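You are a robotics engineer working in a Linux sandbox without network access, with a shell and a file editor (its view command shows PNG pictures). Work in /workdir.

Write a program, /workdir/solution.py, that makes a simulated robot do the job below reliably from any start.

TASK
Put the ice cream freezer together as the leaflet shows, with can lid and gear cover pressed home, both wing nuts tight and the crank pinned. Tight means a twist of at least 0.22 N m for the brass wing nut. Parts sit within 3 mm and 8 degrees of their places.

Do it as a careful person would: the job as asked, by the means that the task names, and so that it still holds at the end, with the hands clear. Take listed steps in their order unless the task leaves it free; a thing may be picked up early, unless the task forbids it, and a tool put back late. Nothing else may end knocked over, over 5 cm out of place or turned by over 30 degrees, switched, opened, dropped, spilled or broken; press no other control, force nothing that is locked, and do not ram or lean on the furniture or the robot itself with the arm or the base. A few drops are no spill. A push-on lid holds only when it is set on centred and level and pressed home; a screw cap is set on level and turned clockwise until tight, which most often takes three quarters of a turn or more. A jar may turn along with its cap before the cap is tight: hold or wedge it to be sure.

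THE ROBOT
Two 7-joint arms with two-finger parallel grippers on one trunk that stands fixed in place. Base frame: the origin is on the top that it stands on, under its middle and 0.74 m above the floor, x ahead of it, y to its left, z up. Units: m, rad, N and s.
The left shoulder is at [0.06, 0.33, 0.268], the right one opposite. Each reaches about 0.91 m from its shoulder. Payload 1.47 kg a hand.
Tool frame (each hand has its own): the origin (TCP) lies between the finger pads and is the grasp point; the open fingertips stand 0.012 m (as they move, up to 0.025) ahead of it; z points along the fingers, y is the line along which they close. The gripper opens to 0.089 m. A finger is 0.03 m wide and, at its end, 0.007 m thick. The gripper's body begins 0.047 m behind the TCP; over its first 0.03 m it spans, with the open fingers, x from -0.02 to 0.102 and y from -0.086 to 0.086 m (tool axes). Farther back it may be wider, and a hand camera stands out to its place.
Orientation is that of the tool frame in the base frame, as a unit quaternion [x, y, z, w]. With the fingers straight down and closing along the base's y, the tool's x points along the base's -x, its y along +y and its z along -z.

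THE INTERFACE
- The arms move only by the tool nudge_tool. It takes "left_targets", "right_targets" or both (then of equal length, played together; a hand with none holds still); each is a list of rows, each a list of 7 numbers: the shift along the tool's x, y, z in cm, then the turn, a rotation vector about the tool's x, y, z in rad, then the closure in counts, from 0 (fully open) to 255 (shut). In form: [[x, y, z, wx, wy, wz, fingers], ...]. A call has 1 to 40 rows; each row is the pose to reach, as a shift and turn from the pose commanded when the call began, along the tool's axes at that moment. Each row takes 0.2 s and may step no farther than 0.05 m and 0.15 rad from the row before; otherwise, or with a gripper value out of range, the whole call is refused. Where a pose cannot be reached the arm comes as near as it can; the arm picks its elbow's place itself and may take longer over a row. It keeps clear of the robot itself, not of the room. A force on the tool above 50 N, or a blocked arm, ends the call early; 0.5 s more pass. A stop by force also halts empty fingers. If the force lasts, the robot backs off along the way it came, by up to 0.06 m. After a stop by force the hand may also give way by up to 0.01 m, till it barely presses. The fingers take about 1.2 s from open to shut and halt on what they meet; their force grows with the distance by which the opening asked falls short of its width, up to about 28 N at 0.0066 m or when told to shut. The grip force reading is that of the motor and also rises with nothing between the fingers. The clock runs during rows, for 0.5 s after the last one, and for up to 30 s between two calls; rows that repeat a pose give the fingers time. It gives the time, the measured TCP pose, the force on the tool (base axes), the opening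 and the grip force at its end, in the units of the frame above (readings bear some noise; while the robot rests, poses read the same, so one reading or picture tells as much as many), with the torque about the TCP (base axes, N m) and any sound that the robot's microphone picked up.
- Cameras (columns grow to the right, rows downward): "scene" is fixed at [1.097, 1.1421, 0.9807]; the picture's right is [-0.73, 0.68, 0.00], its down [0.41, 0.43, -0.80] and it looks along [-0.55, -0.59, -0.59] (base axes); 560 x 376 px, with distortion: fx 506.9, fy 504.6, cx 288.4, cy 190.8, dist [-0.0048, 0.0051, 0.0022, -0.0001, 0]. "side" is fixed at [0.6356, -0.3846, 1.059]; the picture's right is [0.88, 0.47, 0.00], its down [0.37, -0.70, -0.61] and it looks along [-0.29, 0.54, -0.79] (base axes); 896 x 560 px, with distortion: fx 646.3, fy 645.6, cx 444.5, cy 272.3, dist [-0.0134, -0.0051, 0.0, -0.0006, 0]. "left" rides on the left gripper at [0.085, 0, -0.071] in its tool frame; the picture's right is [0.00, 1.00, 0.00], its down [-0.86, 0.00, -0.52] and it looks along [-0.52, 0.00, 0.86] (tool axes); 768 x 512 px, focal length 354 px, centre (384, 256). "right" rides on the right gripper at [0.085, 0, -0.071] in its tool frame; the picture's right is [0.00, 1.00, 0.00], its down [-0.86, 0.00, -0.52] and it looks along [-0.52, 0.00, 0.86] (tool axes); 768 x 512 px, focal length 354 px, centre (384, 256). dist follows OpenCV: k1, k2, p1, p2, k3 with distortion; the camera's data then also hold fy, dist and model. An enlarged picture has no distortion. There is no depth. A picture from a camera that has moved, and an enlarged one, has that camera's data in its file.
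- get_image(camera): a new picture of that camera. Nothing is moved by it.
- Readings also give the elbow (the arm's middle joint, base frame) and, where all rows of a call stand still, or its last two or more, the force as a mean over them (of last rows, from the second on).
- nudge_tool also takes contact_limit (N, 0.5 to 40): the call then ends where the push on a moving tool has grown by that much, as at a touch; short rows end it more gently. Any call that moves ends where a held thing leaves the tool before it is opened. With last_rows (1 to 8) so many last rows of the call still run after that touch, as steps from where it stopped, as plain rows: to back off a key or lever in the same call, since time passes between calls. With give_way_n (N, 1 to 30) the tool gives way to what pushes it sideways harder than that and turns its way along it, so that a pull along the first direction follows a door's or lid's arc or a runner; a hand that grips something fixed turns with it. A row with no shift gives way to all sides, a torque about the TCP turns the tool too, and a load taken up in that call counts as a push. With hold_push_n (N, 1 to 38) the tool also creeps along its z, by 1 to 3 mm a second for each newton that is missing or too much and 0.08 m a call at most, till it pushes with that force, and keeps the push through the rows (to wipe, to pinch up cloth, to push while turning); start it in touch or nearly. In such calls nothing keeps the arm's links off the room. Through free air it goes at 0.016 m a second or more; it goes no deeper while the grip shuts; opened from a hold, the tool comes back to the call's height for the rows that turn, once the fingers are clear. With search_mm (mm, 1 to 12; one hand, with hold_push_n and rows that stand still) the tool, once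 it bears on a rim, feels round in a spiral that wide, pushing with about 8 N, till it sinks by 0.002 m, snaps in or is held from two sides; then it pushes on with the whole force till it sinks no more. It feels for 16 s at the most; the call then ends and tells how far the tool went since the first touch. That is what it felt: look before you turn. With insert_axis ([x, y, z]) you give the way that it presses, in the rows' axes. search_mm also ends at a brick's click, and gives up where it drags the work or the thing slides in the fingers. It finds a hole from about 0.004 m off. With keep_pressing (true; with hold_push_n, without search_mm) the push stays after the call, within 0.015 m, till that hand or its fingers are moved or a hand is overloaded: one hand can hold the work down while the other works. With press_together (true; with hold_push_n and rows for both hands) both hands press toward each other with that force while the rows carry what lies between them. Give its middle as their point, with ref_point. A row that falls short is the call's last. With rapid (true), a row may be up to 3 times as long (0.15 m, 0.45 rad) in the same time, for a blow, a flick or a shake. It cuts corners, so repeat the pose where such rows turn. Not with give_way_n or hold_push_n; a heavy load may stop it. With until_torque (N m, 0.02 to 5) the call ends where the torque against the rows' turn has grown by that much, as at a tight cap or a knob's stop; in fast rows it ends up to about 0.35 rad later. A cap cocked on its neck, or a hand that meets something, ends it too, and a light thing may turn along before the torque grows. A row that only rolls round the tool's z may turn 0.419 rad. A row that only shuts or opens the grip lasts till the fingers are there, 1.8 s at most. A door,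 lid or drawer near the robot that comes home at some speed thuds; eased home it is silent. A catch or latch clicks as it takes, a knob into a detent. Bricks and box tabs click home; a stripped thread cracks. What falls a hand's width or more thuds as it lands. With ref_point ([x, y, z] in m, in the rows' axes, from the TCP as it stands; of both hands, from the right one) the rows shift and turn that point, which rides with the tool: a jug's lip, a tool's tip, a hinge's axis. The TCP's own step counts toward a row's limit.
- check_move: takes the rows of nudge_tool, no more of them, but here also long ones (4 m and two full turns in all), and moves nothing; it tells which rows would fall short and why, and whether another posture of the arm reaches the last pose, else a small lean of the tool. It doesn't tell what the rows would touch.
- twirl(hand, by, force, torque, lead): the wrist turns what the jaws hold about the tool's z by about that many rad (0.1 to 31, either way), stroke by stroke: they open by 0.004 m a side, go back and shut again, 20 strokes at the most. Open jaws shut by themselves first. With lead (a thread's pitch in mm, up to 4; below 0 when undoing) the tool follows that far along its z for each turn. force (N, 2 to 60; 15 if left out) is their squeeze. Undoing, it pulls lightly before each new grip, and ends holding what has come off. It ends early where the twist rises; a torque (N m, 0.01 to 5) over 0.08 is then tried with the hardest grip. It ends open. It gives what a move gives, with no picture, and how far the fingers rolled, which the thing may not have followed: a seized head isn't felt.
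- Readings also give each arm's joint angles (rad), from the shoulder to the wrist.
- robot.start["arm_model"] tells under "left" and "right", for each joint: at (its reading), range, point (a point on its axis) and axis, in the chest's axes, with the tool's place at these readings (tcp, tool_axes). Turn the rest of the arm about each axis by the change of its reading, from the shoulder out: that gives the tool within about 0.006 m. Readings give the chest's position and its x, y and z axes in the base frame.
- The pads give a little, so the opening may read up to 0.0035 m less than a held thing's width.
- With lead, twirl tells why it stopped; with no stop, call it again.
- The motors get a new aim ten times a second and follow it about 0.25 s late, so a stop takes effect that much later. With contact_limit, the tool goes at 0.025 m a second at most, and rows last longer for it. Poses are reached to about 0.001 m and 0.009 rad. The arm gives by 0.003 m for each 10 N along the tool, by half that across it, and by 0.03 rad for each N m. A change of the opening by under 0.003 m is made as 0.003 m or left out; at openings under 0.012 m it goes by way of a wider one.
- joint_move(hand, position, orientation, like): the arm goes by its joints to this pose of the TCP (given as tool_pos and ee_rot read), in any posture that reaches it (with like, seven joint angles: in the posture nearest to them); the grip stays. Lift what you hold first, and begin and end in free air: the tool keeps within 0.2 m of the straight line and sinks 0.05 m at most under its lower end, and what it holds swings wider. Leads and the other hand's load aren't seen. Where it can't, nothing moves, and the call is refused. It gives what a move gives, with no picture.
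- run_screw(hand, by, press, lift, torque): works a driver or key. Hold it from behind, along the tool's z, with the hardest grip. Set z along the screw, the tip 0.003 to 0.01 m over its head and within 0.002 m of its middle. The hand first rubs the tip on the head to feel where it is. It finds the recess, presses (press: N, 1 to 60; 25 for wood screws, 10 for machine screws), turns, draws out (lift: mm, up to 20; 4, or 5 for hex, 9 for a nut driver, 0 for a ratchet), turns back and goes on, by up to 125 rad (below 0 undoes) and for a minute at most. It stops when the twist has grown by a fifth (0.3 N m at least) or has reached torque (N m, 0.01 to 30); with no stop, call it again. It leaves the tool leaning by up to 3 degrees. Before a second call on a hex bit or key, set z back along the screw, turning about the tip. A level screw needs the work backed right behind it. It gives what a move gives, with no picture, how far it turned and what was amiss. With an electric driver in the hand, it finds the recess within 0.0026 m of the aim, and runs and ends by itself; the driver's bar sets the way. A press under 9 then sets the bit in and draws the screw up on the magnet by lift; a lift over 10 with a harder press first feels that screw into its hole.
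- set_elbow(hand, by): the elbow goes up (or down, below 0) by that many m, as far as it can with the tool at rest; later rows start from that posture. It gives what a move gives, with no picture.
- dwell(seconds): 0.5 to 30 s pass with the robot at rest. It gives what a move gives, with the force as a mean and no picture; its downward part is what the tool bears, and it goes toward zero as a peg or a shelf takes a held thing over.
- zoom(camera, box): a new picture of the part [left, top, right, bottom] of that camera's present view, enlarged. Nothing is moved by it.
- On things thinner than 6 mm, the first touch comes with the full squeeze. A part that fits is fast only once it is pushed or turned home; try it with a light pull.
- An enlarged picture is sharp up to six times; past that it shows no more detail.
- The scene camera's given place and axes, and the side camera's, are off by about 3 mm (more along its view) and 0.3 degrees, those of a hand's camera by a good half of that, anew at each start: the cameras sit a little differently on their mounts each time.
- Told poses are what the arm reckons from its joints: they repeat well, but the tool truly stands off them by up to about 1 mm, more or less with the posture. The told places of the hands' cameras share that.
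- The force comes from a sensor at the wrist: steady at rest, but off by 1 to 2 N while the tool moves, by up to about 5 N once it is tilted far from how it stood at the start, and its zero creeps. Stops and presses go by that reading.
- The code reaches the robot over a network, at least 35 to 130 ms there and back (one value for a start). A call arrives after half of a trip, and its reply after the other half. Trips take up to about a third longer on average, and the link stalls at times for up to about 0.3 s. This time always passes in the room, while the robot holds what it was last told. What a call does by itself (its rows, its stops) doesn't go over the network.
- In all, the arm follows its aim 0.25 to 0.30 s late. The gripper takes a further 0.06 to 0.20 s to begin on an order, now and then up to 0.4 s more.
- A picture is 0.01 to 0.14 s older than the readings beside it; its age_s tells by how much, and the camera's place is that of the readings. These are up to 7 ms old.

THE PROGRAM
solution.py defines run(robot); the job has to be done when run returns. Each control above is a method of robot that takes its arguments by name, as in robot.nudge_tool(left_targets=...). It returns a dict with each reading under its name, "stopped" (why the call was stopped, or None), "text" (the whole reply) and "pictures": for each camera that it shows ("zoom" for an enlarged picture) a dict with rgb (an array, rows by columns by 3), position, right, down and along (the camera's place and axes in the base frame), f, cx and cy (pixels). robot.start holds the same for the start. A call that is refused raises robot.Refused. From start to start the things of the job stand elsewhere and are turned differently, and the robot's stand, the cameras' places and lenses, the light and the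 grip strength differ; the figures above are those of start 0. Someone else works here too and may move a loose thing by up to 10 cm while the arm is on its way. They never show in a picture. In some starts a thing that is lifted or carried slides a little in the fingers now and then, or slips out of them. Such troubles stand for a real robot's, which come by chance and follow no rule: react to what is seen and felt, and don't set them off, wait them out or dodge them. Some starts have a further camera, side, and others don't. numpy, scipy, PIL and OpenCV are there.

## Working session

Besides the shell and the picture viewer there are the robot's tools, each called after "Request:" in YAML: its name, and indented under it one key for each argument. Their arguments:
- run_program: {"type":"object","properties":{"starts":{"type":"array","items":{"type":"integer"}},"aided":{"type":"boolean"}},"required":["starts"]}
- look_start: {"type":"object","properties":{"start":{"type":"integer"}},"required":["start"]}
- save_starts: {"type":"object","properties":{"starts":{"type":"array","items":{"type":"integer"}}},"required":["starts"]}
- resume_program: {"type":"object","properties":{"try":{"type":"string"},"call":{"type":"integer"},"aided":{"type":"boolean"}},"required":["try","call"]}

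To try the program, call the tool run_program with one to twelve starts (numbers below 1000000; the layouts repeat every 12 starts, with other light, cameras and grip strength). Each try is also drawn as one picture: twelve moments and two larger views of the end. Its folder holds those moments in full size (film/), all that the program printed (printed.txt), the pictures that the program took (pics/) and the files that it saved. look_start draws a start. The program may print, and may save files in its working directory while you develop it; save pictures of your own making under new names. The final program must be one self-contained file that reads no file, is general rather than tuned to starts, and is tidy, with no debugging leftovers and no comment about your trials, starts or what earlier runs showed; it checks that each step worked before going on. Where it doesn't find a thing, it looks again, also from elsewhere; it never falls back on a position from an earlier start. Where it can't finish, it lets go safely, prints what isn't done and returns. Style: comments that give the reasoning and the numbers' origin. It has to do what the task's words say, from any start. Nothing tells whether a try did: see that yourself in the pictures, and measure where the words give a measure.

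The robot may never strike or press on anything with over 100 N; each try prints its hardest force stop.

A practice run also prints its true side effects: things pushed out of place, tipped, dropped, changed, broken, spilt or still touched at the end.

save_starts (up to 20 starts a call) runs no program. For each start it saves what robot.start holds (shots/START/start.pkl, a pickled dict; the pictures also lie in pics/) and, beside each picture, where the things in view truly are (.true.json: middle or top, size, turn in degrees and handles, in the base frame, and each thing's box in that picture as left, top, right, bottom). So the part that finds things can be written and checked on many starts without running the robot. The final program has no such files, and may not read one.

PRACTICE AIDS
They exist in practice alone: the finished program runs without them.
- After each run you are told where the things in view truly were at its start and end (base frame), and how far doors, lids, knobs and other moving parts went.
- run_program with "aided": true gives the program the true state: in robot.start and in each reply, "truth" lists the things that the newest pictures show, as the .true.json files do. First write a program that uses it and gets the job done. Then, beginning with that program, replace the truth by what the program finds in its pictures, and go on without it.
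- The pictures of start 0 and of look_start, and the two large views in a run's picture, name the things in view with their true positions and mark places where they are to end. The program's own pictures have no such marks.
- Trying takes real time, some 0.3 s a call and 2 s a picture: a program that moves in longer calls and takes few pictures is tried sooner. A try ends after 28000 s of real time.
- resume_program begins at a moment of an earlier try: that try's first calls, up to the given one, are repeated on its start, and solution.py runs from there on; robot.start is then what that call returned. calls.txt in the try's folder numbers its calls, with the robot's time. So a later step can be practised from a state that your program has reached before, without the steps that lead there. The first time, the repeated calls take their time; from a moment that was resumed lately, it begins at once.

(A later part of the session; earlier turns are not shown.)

```bash
cd /workdir && cat src/a_geom.py src/b_shapes.py src/f_parts.py
```

```text
import copy
import functools
import math
from collections import namedtuple
from dataclasses import dataclass

import cv2
import numpy as np
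from scipy.spatial import Delaunay, cKDTree
from scipy.spatial.transform import Rotation

MM = 1e-3
DEG = math.pi / 180
EX, EY, EZ = np.eye(3)


class Trouble(Exception):
    """A step did not come out as it should."""


class Gone(Trouble):
    """A thing is nowhere to be seen."""


class Lost(Trouble):
    """A thing is not where it was thought to be."""

    def __init__(self, name):
        super().__init__(f'the {name} is not where it was')
        self.name = name


# ---------------------------------------------------------------------------
# Poses: 4 x 4 matrices, in m and rad
# ---------------------------------------------------------------------------

def move(x=0.0, y=0.0, z=0.0):
    T = np.eye(4)
    T[:3, 3] = x, y, z
    return T


def turn(vector):
    T = np.eye(4)
    T[:3, :3] = Rotation.from_rotvec(vector).as_matrix()
    return T


def inv(T):
    out = np.eye(4)
    out[:3, :3] = T[:3, :3].T
    out[:3, 3] = -T[:3, :3].T @ T[:3, 3]
    return out


def apply(T, points):
    return np.asarray(points) @ T[:3, :3].T + T[:3, 3]


def rotvec(T):
    return Rotation.from_matrix(T[:3, :3]).as_rotvec()


def norm(v):
    return np.linalg.norm(v, axis=-1)


def unit(v):
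    return v / (norm(v)[..., None] + 1e-12)


def heading(v):
    return math.atan2(v[1], v[0])


def between(A, B, share):
    """The pose that share of the straight way from A to B."""
    T = A @ turn(rotvec(inv(A) @ B) * share)
    T[:3, 3] = A[:3, 3] + share * (B[:3, 3] - A[:3, 3])
    return T


def line(poses, step, spin):
    """Poses on the straight ways through poses, at most step (m) and spin (rad) apart, without the first."""
    out = []
    for A, B in zip(poses, poses[1:]):
        count = int(max(norm(B[:3, 3] - A[:3, 3]) / step, norm(rotvec(inv(A) @ B)) / spin)) + 1
        out += [between(A, B, (k + 1) / count) for k in range(count)]
    return out


def displaced(T, step, pivot):
    """T shifted by step[:3] and turned by step[3:] about the point pivot."""
    return move(*(pivot + step[:3])) @ turn(step[3:]) @ move(*-pivot) @ T


# ---------------------------------------------------------------------------
# Shapes: triangle meshes, built from outlines in mm
# ---------------------------------------------------------------------------

def skin(rings):
    """Triangles that join each closed ring of corners to the next."""
    a, d = rings[:-1], rings[1:]
    b, c = np.roll(a, -1, 1), np.roll(d, -1, 1)
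    faces = np.concatenate([np.stack([a, b, c], 2), np.stack([a, c, d], 2)]).reshape(-1, 3, 3)
    area = np.cross(faces[:, 1] - faces[:, 0], faces[:, 2] - faces[:, 0])
    outward = np.einsum('ij,ij', area, faces[:, 0]) > 0
    return faces[norm(area) > 1e-9][:, ::1 if outward else -1] * MM


def lathe(profile, sides=40):
    """A closed (radius, z) outline swept round z."""
    r, z = np.array(list(profile) + [profile[0]], float).T
    a = (np.arange(sides) + .5) * 2 * math.pi / sides
    return skin(np.stack([np.outer(r, np.cos(a)), np.outer(r, np.sin(a)), np.outer(z, a * 0 + 1)], 2))


def rod(radius, z0, z1, sides=24):
    return lathe([(0, z0), (radius, z0), (radius, z1), (0, z1)], sides)


def prism(outline, z0, z1):
    """A convex (x, y) outline drawn out along z."""
    rim = np.array(outline, float)
    hub = rim * 0 + rim.mean(0)
    return skin(np.array([np.c_[xy, np.full(len(xy), z)] for xy, z in ((hub, z0), (rim, z0), (rim, z1), (hub, z1))]))


def box(x0, x1, y0, y1, z0, z1):
    return prism([(x0, y0), (x1, y0), (x1, y1), (x0, y1)], z0, z1)


def put(faces, x=0, y=0, z=0, about=EZ, by=0):
    """The faces turned by so many degrees, then shifted by so many mm."""
    return apply(move(x * MM, y * MM, z * MM) @ turn(about * by * DEG), faces)


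def scatter(faces, spacing):
    """Points all over the faces, about spacing apart, and the face of each."""
    points, owners = [], []
    for k, face in enumerate(faces):
        # Rows fan out from the corner opposite the shortest side.
        first = np.argmin(norm(np.roll(face, -1, 0) - np.roll(face, -2, 0)))
        a, b, c = np.roll(face, -first, 0)
        u = np.linspace(0, 1, int(max(norm(b - a), norm(c - a)) / spacing * 1.5) + 2)[:, None, None]
        v = np.linspace(0, 1, int(norm(c - b) / spacing * 1.5) + 2)[None, :, None]
        points.append((a + u * (b - a + v * (c - b))).reshape(-1, 3))
        owners.append(np.full(len(points[-1]), k))
    points, owners = np.concatenate(points), np.concatenate(owners)
    keep = np.unique(np.floor(points / spacing + .37).astype(int), axis=0, return_index=True)[1]
    return points[keep], owners[keep]


class Shape:
    """A rigid thing made of (colour, faces) pieces, with the edges a camera may see."""

    def __init__(self, *pieces, spacing=3 * MM):
        self.faces = np.concatenate([faces for _, faces in pieces])
        self.colours = np.concatenate([[colour] * len(faces) for colour, faces in pieces])
        self.normals = unit(np.cross(self.faces[:, 1] - self.faces[:, 0], self.faces[:, 2] - self.faces[:, 0]))
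        self.corners = self.faces.reshape(-1, 3)
        self.middle = (self.corners.min(0) + self.corners.max(0)) / 2
        self.radius = norm(self.corners - self.middle).max()
        self.spacing, self._cloud = spacing, None
        edges, first = [], 0
        for _, faces in pieces:
            sides = {}
            for k, face in enumerate(np.round(faces * 1e7).astype(int).tolist(), first):
                for i in range(3):
                    sides.setdefault(tuple(sorted((tuple(face[i]), tuple(face[i - 1])))), []).append((k, i))
            edges += [(*pair[0], pair[1][0]) for pair in sides.values() if len(pair) == 2]
            first += len(faces)
        k, i, other = np.array(edges).T
        bend = np.einsum('ij,ij->i', self.normals[k], self.normals[other])
        k, i, other, bend = (x[bend < .9999] for x in (k, i, other, bend))
        self.ends = np.stack([self.faces[k, i], self.faces[k, i - 1]], 1)
        self.sides = np.stack([self.normals[k], self.normals[other]], 1)
        self.sharp = bend < math.cos(32 * DEG)

    def cloud(self):
        """Points on the surface and the face of each."""
        if self._cloud is None:
            self._cloud = scatter(self.faces, self.spacing)
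        return self._cloud


def hidden(points, eye, faces):
    """Which points lie behind a face, seen from eye (all in one frame)."""
    a, b, c = (faces[:, i] - eye for i in range(3))
    volume = np.einsum('ij,ij->i', a, np.cross(b, c))
    front = volume < -1e-15
    rays = (points - eye).astype(np.float32)
    # Each ray as a mix of the three rays to a face's corners: all shares are
    # positive where it passes through the face, and their sum tells the depth.
    shares = [rays @ (np.cross(p[front], q[front]) / volume[front, None]).T.astype(np.float32)
              for p, q in ((b, c), (c, a), (a, b))]
    inside = (shares[0] > -1e-5) & (shares[1] > -1e-5) & (shares[2] > -1e-5)
    return (inside & (sum(shares) > 1 + .4 * MM / norm(rays)[:, None])).any(1)


# ---------------------------------------------------------------------------
# The parts. All sizes are in mm and were measured in close-up pictures.
# ---------------------------------------------------------------------------

def ring(inner, outer, z0, z1, sides=40):
    return lathe([(inner, z0), (outer, z0), (outer, z1), (inner, z1)], sides)


def along_y(faces, z=0):
    return put(faces, z=z, about=EX, by=-90)


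def around(count, *pieces):
    """The pieces repeated evenly round z."""
    return [(colour, put(faces, by=360 * k / count)) for k in range(count) for colour, faces in pieces]


ROOT2 = math.sqrt(2)                # a lathe with four sides makes a square from its half diagonal
WING = put(prism([(8, 2.3), (17.9, 7.2), (23.9, 17.1), (21, 24), (14.2, 23), (8, 10.5)], -1.9, 1.9), about=EX, by=90)

# Upright parts have their origin in the middle of their foot. Tub and frame have x along
# the studs and y toward the crank; the crank has its origin in the middle of its hub.
PAD = box(-13.8, 13.8, 80.2, 95.6, 190, 200)
SHAPES = {
    'tub': Shape(('wood', lathe([(0, 0), (82.2, 0), (95, 190), (84.3, 190), (73.6, 13), (0, 13)], 16)), ('steel', PAD),
                 *around(2, ('steel', box(86.1, 117.8, -13.7, 13.7, 191, 200)),
                         ('steel', put(lathe([(0, 200), (3.85, 200), (3.85, 217.3), (3.05, 219.4), (0, 219.4)], 20), 106))),
                 spacing=4 * MM),
    'can': Shape(('steel', lathe([(0, 0), (48.1, 0), (48.1, 155), (44.7, 155), (44.7, 3), (0, 3)], 48)), spacing=4 * MM),
    'dasher': Shape(('steel', lathe([(0, 0), (2.8, 0), (4.3, 2.4), (4.3, 203.6), (2.8, 206), (0, 206)], 16)),
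                    *around(4, ('wood', box(33.4, 43, -1.7, 1.7, 15.3, 131.4)),
                            *(('steel', box(3, 34, -1.2, 1.2, z - 5.3, z + 5.3)) for z in (24.6, 72.8, 121.1)))),
    'lid': Shape(('steel', lathe([(5, 0), (52.2, 0), (52.2, 12), (14, 12), (14, 28), (5, 28)], 48))),
    'frame': Shape(('green', lathe([(5, 0), (30.1, 0), (30.1, 32), (27, 32), (27, 9.7), (5, 9.7)])),
                   ('green', along_y(rod(10.9, 28, 100), 20.3)), ('green', box(-12, 12, 27.5, 100, 0, 9.7)),
                   ('steel', along_y(lathe([(0, 100), (6 * ROOT2, 100), (6 * ROOT2, 132.4), (4 * ROOT2, 136.2), (0, 136.2)], 4), 20.3)),
                   ('dark', put(rod(3.15, 14.25, 26.35, 16), y=126.6)),
                   *around(2, ('green', box(27.5, 119, -12.9, 12.9, 0, 9.7)), ('dark', put(rod(4.6, -.05, 9.75, 20), 106)))),
    'nut': Shape(('brass', ring(4.9, 9.05, 0, 11.1, 24)), *around(2, ('brass', WING)), spacing=2 * MM),
    'gear': Shape(('brass', lathe([(4.8, 0), (22.6, 0), (22.6, 6), (10, 6), (10, 26), (4.8, 26)], 32))),
    'cover': Shape(('green', lathe([(0, 0), (26, 0), (26, 6), (30.1, 6), (30.1, 13.8), (8.3, 17.6), (8.3, 33.2),
                                    (6.6, 35), (0, 35)]))),
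    'crank': Shape(('green', along_y(ring(6.3 * ROOT2, 11.75 * ROOT2, -8.85, 8.85, 4))),
                   ('green', box(-6.3, 6.3, -.85, 5.75, -87.9, -11.4)),
                   ('red', along_y(lathe([(0, 6), (6.8, 6), (9.85, 14.6), (11.7, 51), (9.7, 68.2), (0, 68.2)], 24), -80.2))),
    'pin': Shape(('steel', rod(2.5, 0, 22.7, 16)), ('red', rod(6.1, 22.7, 39.7)), spacing=2 * MM),
    'block': Shape(('wood', box(-22, 22, -22, 22, 0, 28))),
    'leaflet': Shape(('steel', put(prism([(0, 0), (-140, 265), (-193, 0)], -210, 210), about=EX, by=90)), spacing=8 * MM),
}
SHAPES['nut 1'] = SHAPES['nut 2'] = SHAPES['nut']


# ---------------------------------------------------------------------------
# How each part rests, how it may be held and where it belongs
# ---------------------------------------------------------------------------

def pointing(yaw, lean=0.0):
    """Fingers down, the camera on the side that yaw points to; lean swings the hand to that side."""
    return turn(EZ * yaw) @ turn(EY * lean) @ turn(EX * math.pi)


def at(x=0, y=0, z=0, about=EZ, by=0):
    """A pose from mm and degrees."""
    return move(x * MM, y * MM, z * MM) @ turn(about * by * DEG)


def turns(count):
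    return [at(by=360 * k / count) for k in range(count)]


def lowest(name, T):
    """The height of a thing's lowest point at the pose T."""
    return apply(T, SHAPES[name].corners)[:, 2].min()


def resting(name, *poses):
    """The poses, each lowered onto the table."""
    return [move(z=-lowest(name, T)) @ T for T in poses]


def tipped(name, *angles):
    """Rests of a round part with its axis so many degrees off upright and its x side up."""
    return resting(name, *(at(about=EY, by=-angle) for angle in angles))


@dataclass(eq=False)
class Grip:
    pose: np.ndarray                # of the tool, in the part's frame
    width: float                    # of the part between the fingers
    spare: float                    # how much wider they open to take it
    final: bool                     # whether it can be fitted like this
    cost: float


def grips(point, yaw, leans, width, reach=0, shift=0, spare=16, final=False, cost=0.0):
    """Grips on point (a pose) from above, leaning toward yaw, with the camera on either side.

    The fingertips pass the point by reach, and their middle line passes it shift to the side (mm).
    """
    slide = move(shift * MM, 0, reach * MM - fingertip(width * MM))
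    return [Grip(point @ pointing(yaw * DEG, lean * DEG) @ slide @ roll, width * MM, spare * MM, final, cost)
            for lean in leans for roll in turns(2)]


def cornered(point, yaw, leans, width, depth, **more):
    """Leaning grips on something low: the lowest corner of the 30 mm wide pads lies depth under the point."""
    return [grip for lean in leans for grip in grips(point, yaw, [lean], width, depth * math.cos(lean * DEG),
                                                     depth * math.sin(lean * DEG) - 15 * np.sign(lean), **more)]


def hub(floor, width):
    """Grips on an upright round part, down to floor: straight to fit it, leaning to fetch it from a tight spot."""
    return (grips(at(z=floor), 0, [0], width, final=True)[:1]
            + cornered(at(z=floor + 7), 0, [25, 50], width, 7, cost=.5))


@dataclass
class Part:
    rests: list                     # poses in which it lies still on the table
    twins: list                     # turns that leave it as it is
    grips: list
    base: str = None                # the thing that it is fitted to
    seats: list = None              # where it may end, in the frame of that thing
    way_in: np.ndarray = None       # from its seat back to where it is clear of the others
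    entry: float = None             # how far before its seat it has to be in line
    marks: list = None              # groups of points on the base to aim by, one picture each
    threaded: bool = False          # whether it has to find the dasher's shaft first
    slack: float = .002             # how far short of its seat a light push may leave it
    rights: float = 0.0             # from what tilt (degrees) it safely falls back on its foot


def anyhow(x, y, z):
    """A seat in which the part may be turned any way."""
    return [at(x, y, z) @ T for T in turns(12)]


def circle(x, y, z, radius):
    return np.array([(at(x, y, z) @ T @ at(radius))[:3, 3] for T in turns(8)])


def stud(x):
    return np.r_[circle(x, 0, 220, 6), circle(x, 0, 211, 12)]


def nut(x):
    """It is turned by its hub, and stood up by its wing tips. It lies level or with one wing on the table."""
    sides = [at(about=EX, by=90) @ at(by=tilt) for tilt in (0, -17, 17)]
    hands = grips(at(z=2.5), 0, [0], 18, final=True)[:1] + cornered(at(z=8), 0, [30], 18, 5.5, cost=.5)
    for side in sides:
        hands += grips(at(z=17) @ inv(side), -90, [0], 47.5, 7.5, 6, spare=12)
        hands += cornered(at(z=15.5) @ inv(side), -90, [70, 62], 47.5, 7.5, spare=12)
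        hands += cornered(at(z=17) @ inv(side), -90, [25, -25, -60], 47.5, 7.5, spare=12, cost=.5)
    return Part(UPRIGHT + resting('nut', *sides), turns(2), hands, 'tub', anyhow(x, 0, 209.7), .03 * EZ, .0097,
                [stud(x)], slack=.012, rights=28)


RIM = .19               # the height of the tub's rim
TIGHT = .31             # N m: the 0.22 that are asked for, and what the reading may be off by
WINGS_CLEAR = .056      # the opening at which the fingers pass round a nut's wings
PRESSED, NUTS = ('lid', 'cover'), ('nut 1', 'nut 2')
UPRIGHT = [at()]
ROUND = turns(12)
HANDLE = at(0, 48, -80, EX, -90)
STUDS, CAN_RIM, HOUSING = [stud(-106), stud(106)], [circle(0, 0, 156, 48)], [circle(0, 0, 33, 30)]
SHAFT_END = circle(0, 0, 206, 6)
SQUARE = [np.r_[circle(0, 127, 27, 9), circle(0, 112, 33, 9)]]
PARTS = {
    'tub': Part(UPRIGHT, [at()], [grip for yaw in (45, 67.5, 112.5, 135, 225, 247.5, 270, 292.5, 315)
                                  for grip in grips(at(by=yaw - 90) @ at(0, 87, 170, EX, -4), 0, [0], 10.5, spare=24)]),
    # The can is wider than the jaws open, so it is taken by its wall, or lying by a chord over its axis.
    'can': Part(tipped('can', 0, 90), ROUND, grips(at(0, 45.3, 132), 0, [0], 5.5, spare=20, final=True)
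                + grips(at(0, 45.3, 140), 0, [-20, 20], 5.5, 8, spare=20, cost=1)
                + grips(at(z=72), 0, [90], 87.4, -20, spare=1.4, cost=3),
                'tub', anyhow(0, 0, 24), .205 * EZ, .18, STUDS),
    # The dasher is fitted by its shaft, with its blades in the camera's view, and shifted on the table by two of its blades.
    'dasher': Part(resting('dasher', at(about=EY, by=90) @ at(by=45)), turns(4),
                   [grips(at(z=184), 45, [lean], 8.5, 12, spare=20, final=True, cost=(lean / 45) ** 2)[0] for lean in (22, 32, 48, 66)]
                   + grips(at(z=85), 45, [65, 90, 115], 63.2, -12),
                   'can', anyhow(0, 0, 4), .21 * EZ, .151, CAN_RIM),
    'lid': Part(UPRIGHT, ROUND, hub(14, 28), 'can', anyhow(0, 0, 146), .09 * EZ, .064, CAN_RIM, True, .005),
    # The frame weighs 4 N, with its middle 23 mm toward the tube. It would swing in a grip on the round housing.
    'frame': Part(UPRIGHT, [at()], grips(at(0, 46, 12.5), 90, [0], 21.6, spare=8, final=True)
                  + grips(at(0, 46, 17.5), 90, [20], 21.6, spare=8, final=True, cost=2)
                  + [grip for x in (-47, 47) for grip in grips(at(x, 0, 1.5), 0, [0], 25.8, spare=12, final=True, cost=3)],
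                  'tub', [at(z=200)], .06 * EZ, .034, STUDS, True),
    'nut 1': nut(-106),
    'nut 2': nut(106),
    # Only the thin first 11 mm of the fingers fit into the housing beside the gear's hub.
    # Gear and cover lie on rim and hub when they have fallen over, and are then taken across the rim.
    'gear': Part(tipped('gear', 0, 122), ROUND, hub(17.5, 20)[:1] + hub(8.5, 20)[1:] + grips(at(z=3), 0, [85, 105, 123], 45.2, 5),
                 'frame', anyhow(0, 0, 10), .05 * EZ, .024, HOUSING, True, rights=50),
    'cover': Part(tipped('cover', 0, 138), ROUND, hub(19.5, 16.5) + grips(at(z=10), 0, [95, 115, 135], 60.2, 5),
                  'frame', anyhow(0, 0, 26), .03 * EZ, .006, HOUSING, slack=.003, rights=50),
    # The crank is stood up by its handle, so that its hub can then be taken by the sides. It is shifted by its arm.
    'crank': Part(resting('crank', at(about=EX, by=84.8), *(at(about=EY, by=87.5 * side) @ at(by=3 * side) for side in (1, -1))),
                  [at()], grips(at(), 90, [65], 23.7, 1, -3, final=True) + grips(at(), 90, [45], 23.7, -1, -4, final=True, cost=.5)
                  + [grip for yaw in (0, 180) for lean, reach, shift in ((45, 4, 6), (65, 4, 2), (90, 9, 0))
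                     for grip in grips(HANDLE, yaw, [lean], 23, reach, shift)]
                  + [grip for side in (90, -90) for grip in cornered(at(0, 2.4, -42, EY, side), 0, [0, -30, 30], 6.6, 8)],
                  'frame', [at(0, 109.5, 20.3)], .052 * EY, .0355, SQUARE),
    # The fingertips have to stay above the crank's hub, 6 mm over the shaft. A pin that has
    # fallen over is hard to stand up again, so it is then fitted in the grip that takes it up.
    'pin': Part(tipped('pin', 0, 86), ROUND, grips(at(z=30.5), 0, [0], 12.2, final=True)[:1]
                + cornered(at(z=35), 0, [22, 45], 12.2, 6, final=True, cost=1)
                + cornered(at(0, 0, 35, EY, 90), 180, [60, 48], 12.2, 4.8, final=True, cost=2)
                + cornered(at(0, 0, 31, EY, 90), 180, [0, -30], 12.2, 4.8),
                'frame', anyhow(0, 126.6, 4.2), .04 * EZ, .0221, SQUARE),
}
ORDER = [name for name in PARTS if name != 'tub']
PARTS['leaflet'], PARTS['block'] = Part(UPRIGHT, [at()], []), Part(UPRIGHT, turns(4), [])

# The order of the search, large things first so that they can be masked, and the least score
# of each: some two thirds of what it scores in plain view, and more than other things reach.
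LEAST = {'tub': 1, 'can': 1.4, 'leaflet': 1, 'frame': 1.1, 'lid': 1.3, 'dasher': .85, 'crank': 1.1,
         'cover': 1.2, 'gear': 1.15, 'nut 1': .65, 'nut 2': .65, 'pin': .55, 'block': 1.45}
```

```bash
cd /workdir && cat src/d_arm.py src/e_hand.py
```

```text
# ---------------------------------------------------------------------------
# The robot's own body
# ---------------------------------------------------------------------------

OPEN = 0.0888                       # the fingers' widest opening
# The hand camera's pose in the tool frame, as the robot's description gives it.
MOUNT = move(.085, 0, -.071) @ turn(-EY * 31.13 * DEG) @ turn(EZ * 90 * DEG)

# The links as chains of balls, sized from pictures of the arm: link, first and
# last middle, radius (mm) and count. They hold for the right arm with all joints
# at zero, from the middle of its foot; the left arm is its mirror image.
LINKS = [(0, (0, 0, 25), (0, 0, 25), 68, 1), (0, (0, 0, 70), (0, 0, 220), 49, 6),
         (1, (0, 0, 267), (0, 30, 267), 52, 2),
         (2, (0, 75, 264), (0, 75, 360), 49, 4), (2, (0, 97, 262), (0, 97, 360), 47, 4),
         (2, (0, 45, 380), (0, 0, 385), 50, 2), (2, (0, 0, 430), (0, 0, 430), 46, 1),
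         (3, (0, 0, 470), (25, 30, 550), 47, 3), (3, (52, 30, 560), (52, 30, 560), 47, 1),
         (4, (52, -60, 560), (-25, -50, 600), 47, 3), (4, (-25, -40, 630), (-25, 0, 740), 47, 3),
         (5, (-25, 0, 770), (-25, 35, 903), 44, 4),
         (6, (-25, -15, 903), (-101, 0, 898), 46, 3), (6, (-101, 0, 940), (-70, 0, 935), 42, 2)]

# The trunk: a mast that leans back from a plate on a round foot (x, y, z, radius).
TRUNK = np.array([(0, 0, 15, 52), *((x, 0, 80, 42) for x in (-90, -45, 0, 45)),
                  *((-25 - .233 * h, 0, 100 + h, 28) for h in range(30, 900, 35))]) * MM


def fingertip(width):
    """How far the fingertips stand ahead of the TCP: they swing on links 0.055 m long."""
    return math.sqrt(.055 ** 2 - (width / 2 - .0089) ** 2) - .030


def hand_balls(width):
    """The hand as balls (x, y, z, radius) in the tool frame."""
    half, tip = width / 2 / MM, fingertip(width) / MM
    side = [(x, half + 3.5, tip - z, 3.5) for x in (-12.5, -4, 4, 12.5) for z in (3.5, 11, 19, 27, 35)]
    side += [(0, half + 6, tip - z, 7.5) for z in (19, 29, 39)]
    side += [(0, half + 11, tip - 48, 10), (0, half + 22, tip - 59, 11), (0, 44 + .76 * half, -44 - .55 * half, 10)]
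    side += [(x, y, -55, 10) for x in (-15, 15) for y in (14, 43)]
    side += [(0, 28, -74, 28), (0, 22, -105, 33), (0, 16, -135, 39), (-52, 13, -88, 8), (-52, 13, -110, 8)]
    middle = [(94, 0, -80, 21), (70, 0, -98, 11), (50, 0, -112, 11), (0, 0, -170, 42)]
    return np.array(side + [(x, -y, z, r) for x, y, z, r in side] + middle) * MM


@functools.cache
def hand_shape(width):
    """What of the hand may hide things from its camera, a little oversized."""
    half, tip = width / 2 / MM, fingertip(width) / MM
    side = [box(-16, 16, half - .5, half + 8.5, tip - 42, tip), box(-10, 10, half, half + 14, tip - 45, tip - 11),
            put(prism([(half, tip - 36), (half + 17, tip - 38), (58 + .76 * half, -40 - .55 * half), (8, -60)],
                      -16, 16)[..., [2, 0, 1]])]
    return Shape(*(('hand', put(faces, by=a)) for faces in side for a in (0, 180)),
                 ('hand', box(-27, 27, -55, 55, -100, -44)))


class FingerLines:
    """The four straight pieces of each open finger's outline, for checking the camera's mount."""

    def __init__(self):
        lines = np.array([((-14.05, 44.4, -26), (-14.05, 44.4, 6)), ((-12, 44.4, 10.05), (12, 44.4, 10.05)),
                          ((15, 47, 10.3), (15, 50.5, 10.3)), ((15, 52.15, -6), (15, 52.15, 8))]) * MM
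        self.ends = np.concatenate([lines, lines * (1, -1, 1)])
        self.sides = np.tile([EX, -EX], (len(self.ends), 1, 1))
        self.sharp = np.ones(len(self.ends), bool)
        self.faces = np.zeros((0, 3, 3))
        self.middle, self.radius = MOUNT[:3, 3], 0


class Chain:
    """One arm's kinematics, for many postures at once."""

    def __init__(self, start, side):
        model = start['arm_model'][side]
        chest = move(*start['chest position'])
        chest[:3, :3] = np.array(start['chest axes']).T
        points, axes = apply(chest, model['point']), unit(np.array(model['axis']) @ chest[:3, :3].T)
        tool = move(*apply(chest, model['tcp']))
        tool[:3, :3] = Rotation.from_matrix(chest[:3, :3] @ np.array(model['tool_axes']).T).as_matrix()
        for i, angle in enumerate(model['at']):         # turn every joint back to zero
            back = displaced(np.eye(4), np.r_[0, 0, 0, -angle * axes[i]], points[i])
            points[i + 1:], axes[i + 1:] = apply(back, points[i + 1:]), axes[i + 1:] @ back[:3, :3].T
            tool = back @ tool
        self.points, self.axes, self.tool = points, axes, tool
        self.low, self.high = np.array(model['range']).T
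        self.cross = np.cross(np.eye(3), axes[:, None])
        self.mirror = np.sign(axes[0, 2])
        self.foot = points[0] * (1, 1, 0)
        balls = [(k, np.add(a, share * np.subtract(b, a)) * (1, self.mirror, 1) * MM + self.foot, r * MM)
                 for k, a, b, r, n in LINKS for share in np.linspace(0, 1, n)]
        self.link, self.middles, self.radii = (np.array(x) for x in zip(*balls))

    def frames(self, Q):
        """How each of the eight links is moved from the zero posture."""
        step = np.tile(np.eye(4), (len(Q), 7, 1, 1))
        step[..., :3, :3] += (np.sin(Q)[..., None, None] * self.cross
                              + (1 - np.cos(Q))[..., None, None] * (self.cross @ self.cross))
        step[..., :3, 3] = self.points - (step[..., :3, :3] @ self.points[..., None])[..., 0]
        out = np.tile(np.eye(4), (len(Q), 8, 1, 1))
        for i in range(7):
            out[:, i + 1] = out[:, i] @ step[:, i]
        return out

    def pose(self, q):
        return self.frames(q[None])[0, 7] @ self.tool

    def balls(self, Q):
        """The middles of the links' balls, and the tool's poses."""
        F = self.frames(Q)
        links = F[:, self.link]
        return np.einsum('nkij,kj->nki', links[..., :3, :3], self.middles) + links[..., :3, 3], F[:, 7] @ self.tool

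    def solve(self, T, Q, rounds):
        """Postures near Q that reach T, by the least joint motion as the robot does it, and which ones do."""
        for k in range(rounds + 1):
            F = self.frames(Q)
            tool = F[:, 7] @ self.tool
            spin = Rotation.from_matrix(T[:3, :3] @ tool[:, :3, :3].transpose(0, 2, 1)).as_rotvec()
            miss = np.c_[T[:3, 3] - tool[:, :3, 3], .2 * spin]
            size = norm(miss)
            if k == rounds or size.max() < 5e-5:
                return Q, size < 3e-4
            axes = np.einsum('nkij,kj->nki', F[:, :7, :3, :3], self.axes)
            points = np.einsum('nkij,kj->nki', F[:, :7, :3, :3], self.points) + F[:, :7, :3, 3]
            J = np.concatenate([np.cross(axes, tool[:, None, :3, 3] - points), .2 * axes], 2)
            damping = (1e-5 + .002 * size + .05 * size ** 2)[:, None, None] * np.eye(6)
            step = (J @ np.linalg.solve(J.transpose(0, 2, 1) @ J + damping, miss[..., None]))[..., 0]
            step *= np.minimum(1, .5 / (np.abs(step).max(1, keepdims=True) + 1e-9))
            Q = np.clip(Q + step, self.low + .06, self.high - .06)

    def seeds(self, T):
        """Elbow-up postures that point roughly at T, with the shoulder and wrist turned in several ways."""
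        toward = self.mirror * heading(T[:3, 3] - .2 * T[:3, 2] - self.foot)
        Q = np.array([(toward + swing, lean, -twist * swing, 1.8, roll, bend, 0)
                      for swing in (-1.5, -1.1, -.7, -.35, 0, .35, .7, 1.1, 1.5)
                      for lean, twist, roll, bend in ((-.25, .8, 0, 1.5), (.5, 1.3, 0, 1.5), (-.25, .8, 1.3, 1.3),
                                                      (-.25, .8, -1.3, 1.3), (-.25, .8, 0, 0))])
        Q = np.clip(Q, self.low + .1, self.high - .1)
        have = (self.frames(Q)[:, 7] @ self.tool)[:, :3, :3].transpose(0, 2, 1) @ T[:3, :3]
        roll = np.arctan2(have[:, 1, 0] - have[:, 0, 1], have[:, 0, 0] + have[:, 1, 1])
        Q[:, 6] = roll * np.sign(self.axes[6] @ self.tool[:3, 2])
        other = Q[np.abs(Q[:, 6]) > 2.2]
        other[:, 6] -= 2 * math.pi * np.sign(other[:, 6])
        return np.clip(np.concatenate([Q, other]), self.low + .1, self.high - .1)


class Room:
    """What one arm has to keep clear of: things, the wall, the trunk and the other arm in a given posture."""

    def __init__(self, arm, things, other_joints):
        self.chain, self.wall = arm.chain, arm.job.wall
        self.tree = cKDTree(np.concatenate([apply(T, shape.cloud()[0]) for shape, T in things] + [[-9 * EZ]]),
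                            balanced_tree=False)
        other = arm.other.chain
        middles, tool = other.balls(other_joints[None])
        far = hand_balls(OPEN)
        far = far[far[:, 3] > .007]
        self.bodies = np.r_[TRUNK, np.c_[middles[0], other.radii], np.c_[apply(tool[0], far[:, :3]), far[:, 3] + .015]]
        self.hand = far

    def holding(self, width, shape=None, hold=None):
        """The same room for the hand at an opening, and with a shape at the pose hold in it."""
        room = copy.copy(self)
        room.hand = hand_balls(width)
        if shape is not None:
            points = shape.cloud()[0]
            points = points[np.unique(np.round(points / (shape.radius / 7)), axis=0, return_index=True)[1]]
            room.hand = np.r_[room.hand, np.c_[apply(hold, points), np.zeros(len(points))]]
        return room

    @staticmethod
    def height(balls, tool):
        """How high the lowest of the balls is over the table, with the tool at a pose."""
        return (apply(tool, balls[:, :3])[:, 2] - balls[:, 3]).min()

    def _near(self, middles, radii):
        return self.tree.query(middles, distance_upper_bound=radii.max() + .04)[0] - radii

    def hand_gap(self, tools, table=0.0):
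        """The least distance from the hand and its load to the things and to the height table."""
        tools, radii = np.asarray(tools), self.hand[:, 3]
        middles = self.hand[:, :3] @ tools[:, :3, :3].transpose(0, 2, 1) + tools[:, None, :3, 3]
        gaps = np.minimum(self._near(middles, radii), middles[..., 2] - radii - table)
        return np.minimum(gaps.min(1), .04)

    def arm_gap(self, Q):
        """The least spare distance of the links from everything, and of the hand from the robot."""
        chain = self.chain
        middles, tools = chain.balls(Q)
        link, radii = chain.link, chain.radii
        hand = self.hand[:, :3] @ tools[:, :3, :3].transpose(0, 2, 1) + tools[:, None, :3, 3]

        def apart(a, ra, b, rb):
            square = (a ** 2).sum(-1)[..., None] + (b ** 2).sum(-1)[..., None, :] - 2 * a @ np.swapaxes(b, -1, -2)
            return (np.sqrt(np.maximum(square, 0)) - ra[:, None] - rb).min((1, 2))

        moving, outer, inner = link >= 2, link >= 5, link <= 2
        # The shoulder link's shape is known best, so it needs the least allowance.
        allowance = np.where(link[moving] == 2, .004, .012)
        gaps = [(self._near(middles[:, moving], radii[moving]) - allowance).min(1),
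                (middles[:, outer, 2] - radii[outer]).min(1) - .02,
                apart(middles[:, moving], radii[moving], self.bodies[:, :3], self.bodies[:, 3]) - .025,
                apart(hand, self.hand[:, 3], self.bodies[:, :3], self.bodies[:, 3]) - .028,
                apart(middles[:, outer], radii[outer], middles[:, inner], radii[inner]) - .015,
                apart(hand, self.hand[:, 3], middles[:, link <= 4], radii[link <= 4]) - .012]
        # The railing behind the table is 0.39 m high, and its posts are higher.
        beyond = np.concatenate([middles[:, moving], hand], 1)
        size = np.r_[radii[moving], self.hand[:, 3]]
        for normal, offset in self.wall:
            gaps.append((beyond @ normal - offset - size + np.clip(beyond[..., 2] - size - .41, 0, .06)).min(1))
        return np.minimum(np.min(gaps, 0), .04)

    def postures(self, poses, now, start=None):
        """The best posture from which the tool can go straight through poses: (cost, first, last) or None."""
        chain = self.chain
        # Stretched out, the arm holds the point 0.25 m behind the TCP 0.72 m from its shoulder.
        if any(norm(apply(T, -.25 * EZ) - chain.points[1]) > .72 for T in poses):
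            return None
        Q = np.r_[chain.seeds(poses[0]), now[None]] if start is None else start[None]
        Q, good = chain.solve(poses[0], Q, 25)
        Q = Q[good]
        Q = Q[np.unique(np.round(Q / .12).astype(int), axis=0, return_index=True)[1]]
        first, cost = Q, np.zeros(len(Q))
        for T in poses[:1] + line(poses, .05, .4):
            if not len(Q):
                return None
            before = Q
            Q, good = chain.solve(T, Q, 6)
            gap = self.arm_gap(Q)
            spare = np.minimum(Q - chain.low, chain.high - Q).min(1)
            good &= (gap > 0) & (spare > .09) & (Q[:, 3] > .3) & (np.abs(Q - before).max(1) < .6)
            # Dear are a tight fit, a joint near its end, a stretched elbow and an elbow far to the side.
            here = (3 * np.clip(1 - gap / .03, 0, 1) ** 2 + 4 * np.clip(1 - spare / .45, 0, 1) ** 2
                    + 4 * np.clip(.8 - Q[:, 3], 0, 1) + 2 * np.abs(np.sin(Q[:, 1]) * Q[:, 2]) + .15 * np.abs(Q[:, 4]))
            Q, first, cost = Q[good], first[good], np.maximum(cost, here)[good]
        if not len(Q):
            return None
        # With the upper arm upright the robot cannot tell the first joint's share from the third's.
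        cost = cost + .25 * np.abs(first - now).max(1) + .15 * np.abs(first - now).sum(1) + (np.abs(first[:, 1]) < .05)
        k = cost.argmin()
        return cost[k], first[k], Q[k]

    def route(self, a, b):
        """Postures from a to b with free straight ways between them (two growing trees), or None."""
        chain, rng = self.chain, np.random.default_rng(0)
        ends = np.array([a, b])
        arm_ends, hand_ends = self.arm_gap(ends), self.hand_gap(chain.balls(ends)[1])

        def free(p, q):
            """The share of the way from p to q that is free."""
            share = np.linspace(0, 1, int(np.abs(q - p) @ (.7, .7, .5, .5, .3, .3, .2) / .02) + 2)
            Q = p + share[:, None] * (q - p)
            # Close to its ends a way need not be freer than they are.
            off = norm(Q[:, None] - ends)
            bad = ((self.arm_gap(Q) < np.minimum(.004, (arm_ends - .001 + .02 * off).min(1)))
                   | (self.hand_gap(chain.balls(Q)[1]) < np.minimum(.025, (hand_ends - .002 + .04 * off).min(1))))
            return share[max(bad.argmax() - 2, 0)] if bad.any() else 1

        if free(a, b) == 1:
            return [a, b]
        trees = [[[a]], [[b]]]
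        for tree in trees:                  # going straight up first is most often the way out
            for _ in range(4):
                last = tree[-1][-1]
                Q, good = chain.solve(move(z=.06) @ chain.pose(last), last[None], 10)
                if good[0] and free(last, Q[0]) == 1:
                    tree.append(tree[-1] + [Q[0]])

        def grow(tree, goal):
            branch = min(tree, key=lambda way: norm(way[-1] - goal))
            share = free(branch[-1], goal)
            if share > 0:
                tree.append(branch + [branch[-1] + share * (goal - branch[-1])])
            return share

        pairs = sorted(((p, q) for p in trees[0] for q in trees[1]), key=lambda pair: len(pair[0]) + len(pair[1]))
        way = next((p + q[::-1] for p, q in pairs if free(p[-1], q[-1]) == 1), None)
        for k in range(0 if way else 500):
            goal = trees[0][rng.integers(len(trees[0]))][-1], trees[1][rng.integers(len(trees[1]))][-1]
            goal = goal[0] + rng.random(7) * (goal[1] - goal[0]) + rng.normal(size=7) * (.15 + k / 800)
            goal = np.clip(goal, chain.low + .1, chain.high - .1)
            if grow(trees[k % 2], goal) > 0 and grow(trees[1 - k % 2], trees[k % 2][-1][-1]) == 1:
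                way = trees[0][-1] + trees[1][-1][-2::-1]
                break
        if way is None:
            return None
        short = [0]
        while short[-1] < len(way) - 1:
            short.append(next(k for k in range(len(way) - 1, short[-1], -1)
                              if k == short[-1] + 1 or free(way[short[-1]], way[k]) == 1))
        return [way[k] for k in short]


# ---------------------------------------------------------------------------
# Moving and looking
# ---------------------------------------------------------------------------

def counts(width):
    """The closure for an opening, from the gripper's own readings."""
    return float(np.interp(width, (0, .0187, .030, .0439, .0668, OPEN), (255, 201, 169, 128, 64, 0)))


class Arm:
    """One arm with its hand and camera."""

    def __init__(self, job, side):
        self.job, self.side = job, side
        self.chain = Chain(job.robot.start, side)
        self.other = None
        self.aim = self.pose                # the pose last commanded: rows count from it
        self.closure = counts(self.width)
        self.mount = MOUNT
        self.held = None                    # name of the part in the hand
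        self.hold = None                    # its pose in the tool frame
        self.grip = None                    # the grip by which it was taken
        self.source = None                  # where it was taken from
        self.rest = self.joints             # the posture in which it waits for the other arm

    def read(self, name):
        return np.array(self.job.state[f'{self.side}_{name}'])

    @property
    def pose(self):
        T = move(*self.read('tool_pos'))
        T[:3, :3] = Rotation.from_quat(self.read('ee_rot')).as_matrix()
        return T

    @property
    def joints(self):
        return self.read('joint angles')

    @property
    def width(self):
        return min(max(float(self.read('width')), 0), OPEN)

    @property
    def force(self):
        return self.read('wrist_force')

    def room(self, without=(), parked=False):
        """The room for the hand as it is; parked counts on the other arm being parked."""
        things = [(SHAPES[name], T) for name, T in self.job.places.items() if name not in (*without, self.held)]
        room = Room(self, things, self.other.rest if parked else self.other.joints)
        return room.holding(self.width, SHAPES.get(self.held), self.hold)

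    def _settle(self, aim):
        """Note what is commanded now: aim, unless the tool has ended clearly elsewhere."""
        off = inv(aim) @ self.pose
        # The arm gives by 0.3 mm for each N, and by 0.03 rad for each N m.
        near = (norm(off[:3, 3]) < .0025 + .00035 * norm(self.force)
                and norm(rotvec(off)) < .025 + .035 * norm(self.read('ft_torque')))
        self.aim = aim if near else self.pose

    def _check_load(self):
        if self.held and self.width < self.grip.width - .0045:
            name, self.held = self.held, None
            self.job.places[name] = self.pose @ self.hold
            raise Lost(name)

    def play(self, poses, **options):
        """Go through poses, one row each; returns the reply."""
        for first in range(0, len(poses), 40):
            steps = [inv(self.aim) @ T for T in poses[first:first + 40]]
            rows = [[*map(float, T[:3, 3] * 100), *map(float, rotvec(T)), self.closure] for T in steps]
            reply = self.job.call('nudge_tool', **{f'{self.side}_targets': rows}, **options)
            if reply['stopped'] or 'hold_push_n' in options:
                self.aim = self.pose
                break
            self._settle(poses[first:first + 40][-1])
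        self._check_load()
        return reply

    def glide(self, *goals, step=.03, spin=.12, **options):
        """Go straight through the goals, in rows of at most step (m) and spin (rad)."""
        return self.play(line([self.aim, *goals], min(step, .015) if self.held else step, spin), **options)

    def jaws(self, width):
        self.closure = counts(width)
        if self.play([self.aim])['stopped']:    # as when a part settles between the pads
            self.play([self.aim])

    def travel(self, goal):
        """Bring the arm to the posture goal through free air."""
        for attempt in range(8):
            # The robot may settle on a neighbouring posture; asking a third time would not change that.
            if attempt > 1 and norm(self.pose[:3, 3] - self.chain.pose(goal)[:3, 3]) < .005:
                return
            way = self.room().route(self.joints, goal)
            if way is None:
                raise Trouble(f'the {self.side} arm finds no free way')
            if all((self._carry if self.held else self.swing)(a, b) for a, b in zip(way, way[1:])):
                return
        raise Trouble(f'the {self.side} arm does not get where it should')

    def swing(self, a, b):
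        """One straight way in joint space, in pieces that the robot takes as they are."""
        T = self.chain.pose(b)
        path = self.chain.balls(np.linspace(a, b, 9))[1][:, :3, 3]
        bow = norm(path - np.linspace(path[0], path[-1], 9)).max()
        if bow > .1 or path[:, 2].min() < path[[0, -1], 2].min() - .025:
            return self.swing(a, (a + b) / 2) and self.swing((a + b) / 2, b)
        reply = self.job.call('joint_move', hand=self.side, position=T[:3, 3].tolist(), like=b.tolist(),
                              orientation=Rotation.from_matrix(T[:3, :3]).as_quat().tolist())
        self._settle(T)
        self._check_load()
        if reply['stopped']:
            raise Trouble(f'the {self.side} arm was stopped on its way: {reply["stopped"]}')
        return np.abs(self.joints - b).max() < .15

    def _carry(self, a, b):
        """The same way with a load: slowly, by rows. These let the elbow drift, so it is set right now and then."""
        tools = self.chain.balls(np.linspace(a, b, 21))[1]
        pace = max(max(norm(B[:3, 3] - A[:3, 3]) / .018, norm(rotvec(inv(A) @ B)) / .08) for A, B in zip(tools, tools[1:]))
        way = np.linspace(a, b, int(max(20 * pace, np.abs(b - a).max() / .1)) + 2)[1:]
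        rows, posture, off = [], self.joints, 0
        for k, planned in enumerate(way, 1):
            rows.append(self.chain.pose(planned))
            posture = self.chain.solve(rows[-1], posture[None], 6)[0][0]
            if k == len(way) or np.abs(posture - planned - off).max() > .15:
                if self.play(rows)['stopped']:
                    raise Trouble(f'the {self.side} arm was stopped on its way')
                if np.abs(self.joints - planned).max() > .05 and not self.swing(self.joints, planned):
                    if np.abs(self.joints - planned).max() > .35 or self.room().arm_gap(self.joints[None])[0] < .01:
                        return False
                rows, posture, off = [], self.joints, self.joints - planned
        return True

    def picture(self, points=None, rim=.006):
        """A view from the hand camera; given points, one enlarged to show them and a rim round them."""
        if points is None:
            picture = self.job.call('get_image', camera=self.side)['pictures'][self.side]
        else:
            lens = self.job.robot.start['pictures'][self.side]
            size = np.array(lens['rgb'].shape[1::-1])
            p = apply(inv(self.pose @ self.mount), np.atleast_2d(points))
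            depth = np.maximum(p[:, 2:], .03)
            pixels, extra = lens['f'] * p[:, :2] / depth + (lens['cx'], lens['cy']), lens['f'] * rim / depth
            low, high = np.clip((pixels - extra).min(0), 0, size), np.clip((pixels + extra).max(0), 0, size)
            half = size / 2 * np.clip(((high - low) / size).max(), 1 / 6, 1)
            if half[0] > .45 * size[0]:
                return self.picture()
            middle = np.clip((low + high) / 2, half, size - half)
            window = [int(round(x)) for x in (*(middle - half), *(middle + half))]
            picture = self.job.call('zoom', camera=self.side, box=window)['pictures']['zoom']
        return self.view(self.pose, picture)

    def view(self, tool, picture=None):
        """The camera's view with the tool at a pose; without a picture it only tells what would be seen."""
        view = View(picture or self.job.robot.start['pictures'][self.side], tool @ self.mount)
        view.blockers = [(hand_shape(round(self.width, 3)), tool)]
        view.robot = np.r_[TRUNK, self.other.body(), self.body()[:len(self.chain.link)][self.chain.link < 5]]
        return view

    def body(self):
        """The arm and its hand as balls."""
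        hand = hand_balls(self.width)
        return np.r_[np.c_[self.chain.balls(self.joints[None])[0][0], self.chain.radii],
                     np.c_[apply(self.pose, hand[:, :3]), hand[:, 3]]]

    def things(self, tool, without):
        """The shapes and poses of all things but one, with the tool at a pose."""
        places = {**self.job.places, **({self.held: tool @ self.hold} if self.held else {})}
        return [(SHAPES[name], T) for name, T in places.items() if name != without]

    def calibrate(self):
        """Find how the camera truly sits on the hand from the outline of the open fingers."""
        fingers = FingerLines()
        views = [self.picture(apply(self.pose, lines.reshape(-1, 3))) for lines in (fingers.ends[:4], fingers.ends[4:])]
        for view in views:
            view.place(self.mount)
            view.blockers, view.robot = [], view.robot[:0]
        # The mount is off by some 1 mm across the view, 2 mm along it and 2 mrad.
        T, quality = fit(fingers, np.eye(4), views, (.0012, .0012, .0025, .002, .002, .002), axes=MOUNT[:3, :3])
        if quality.mean() > .5:
            self.mount = inv(T) @ self.mount
        return quality.mean() > .5
```

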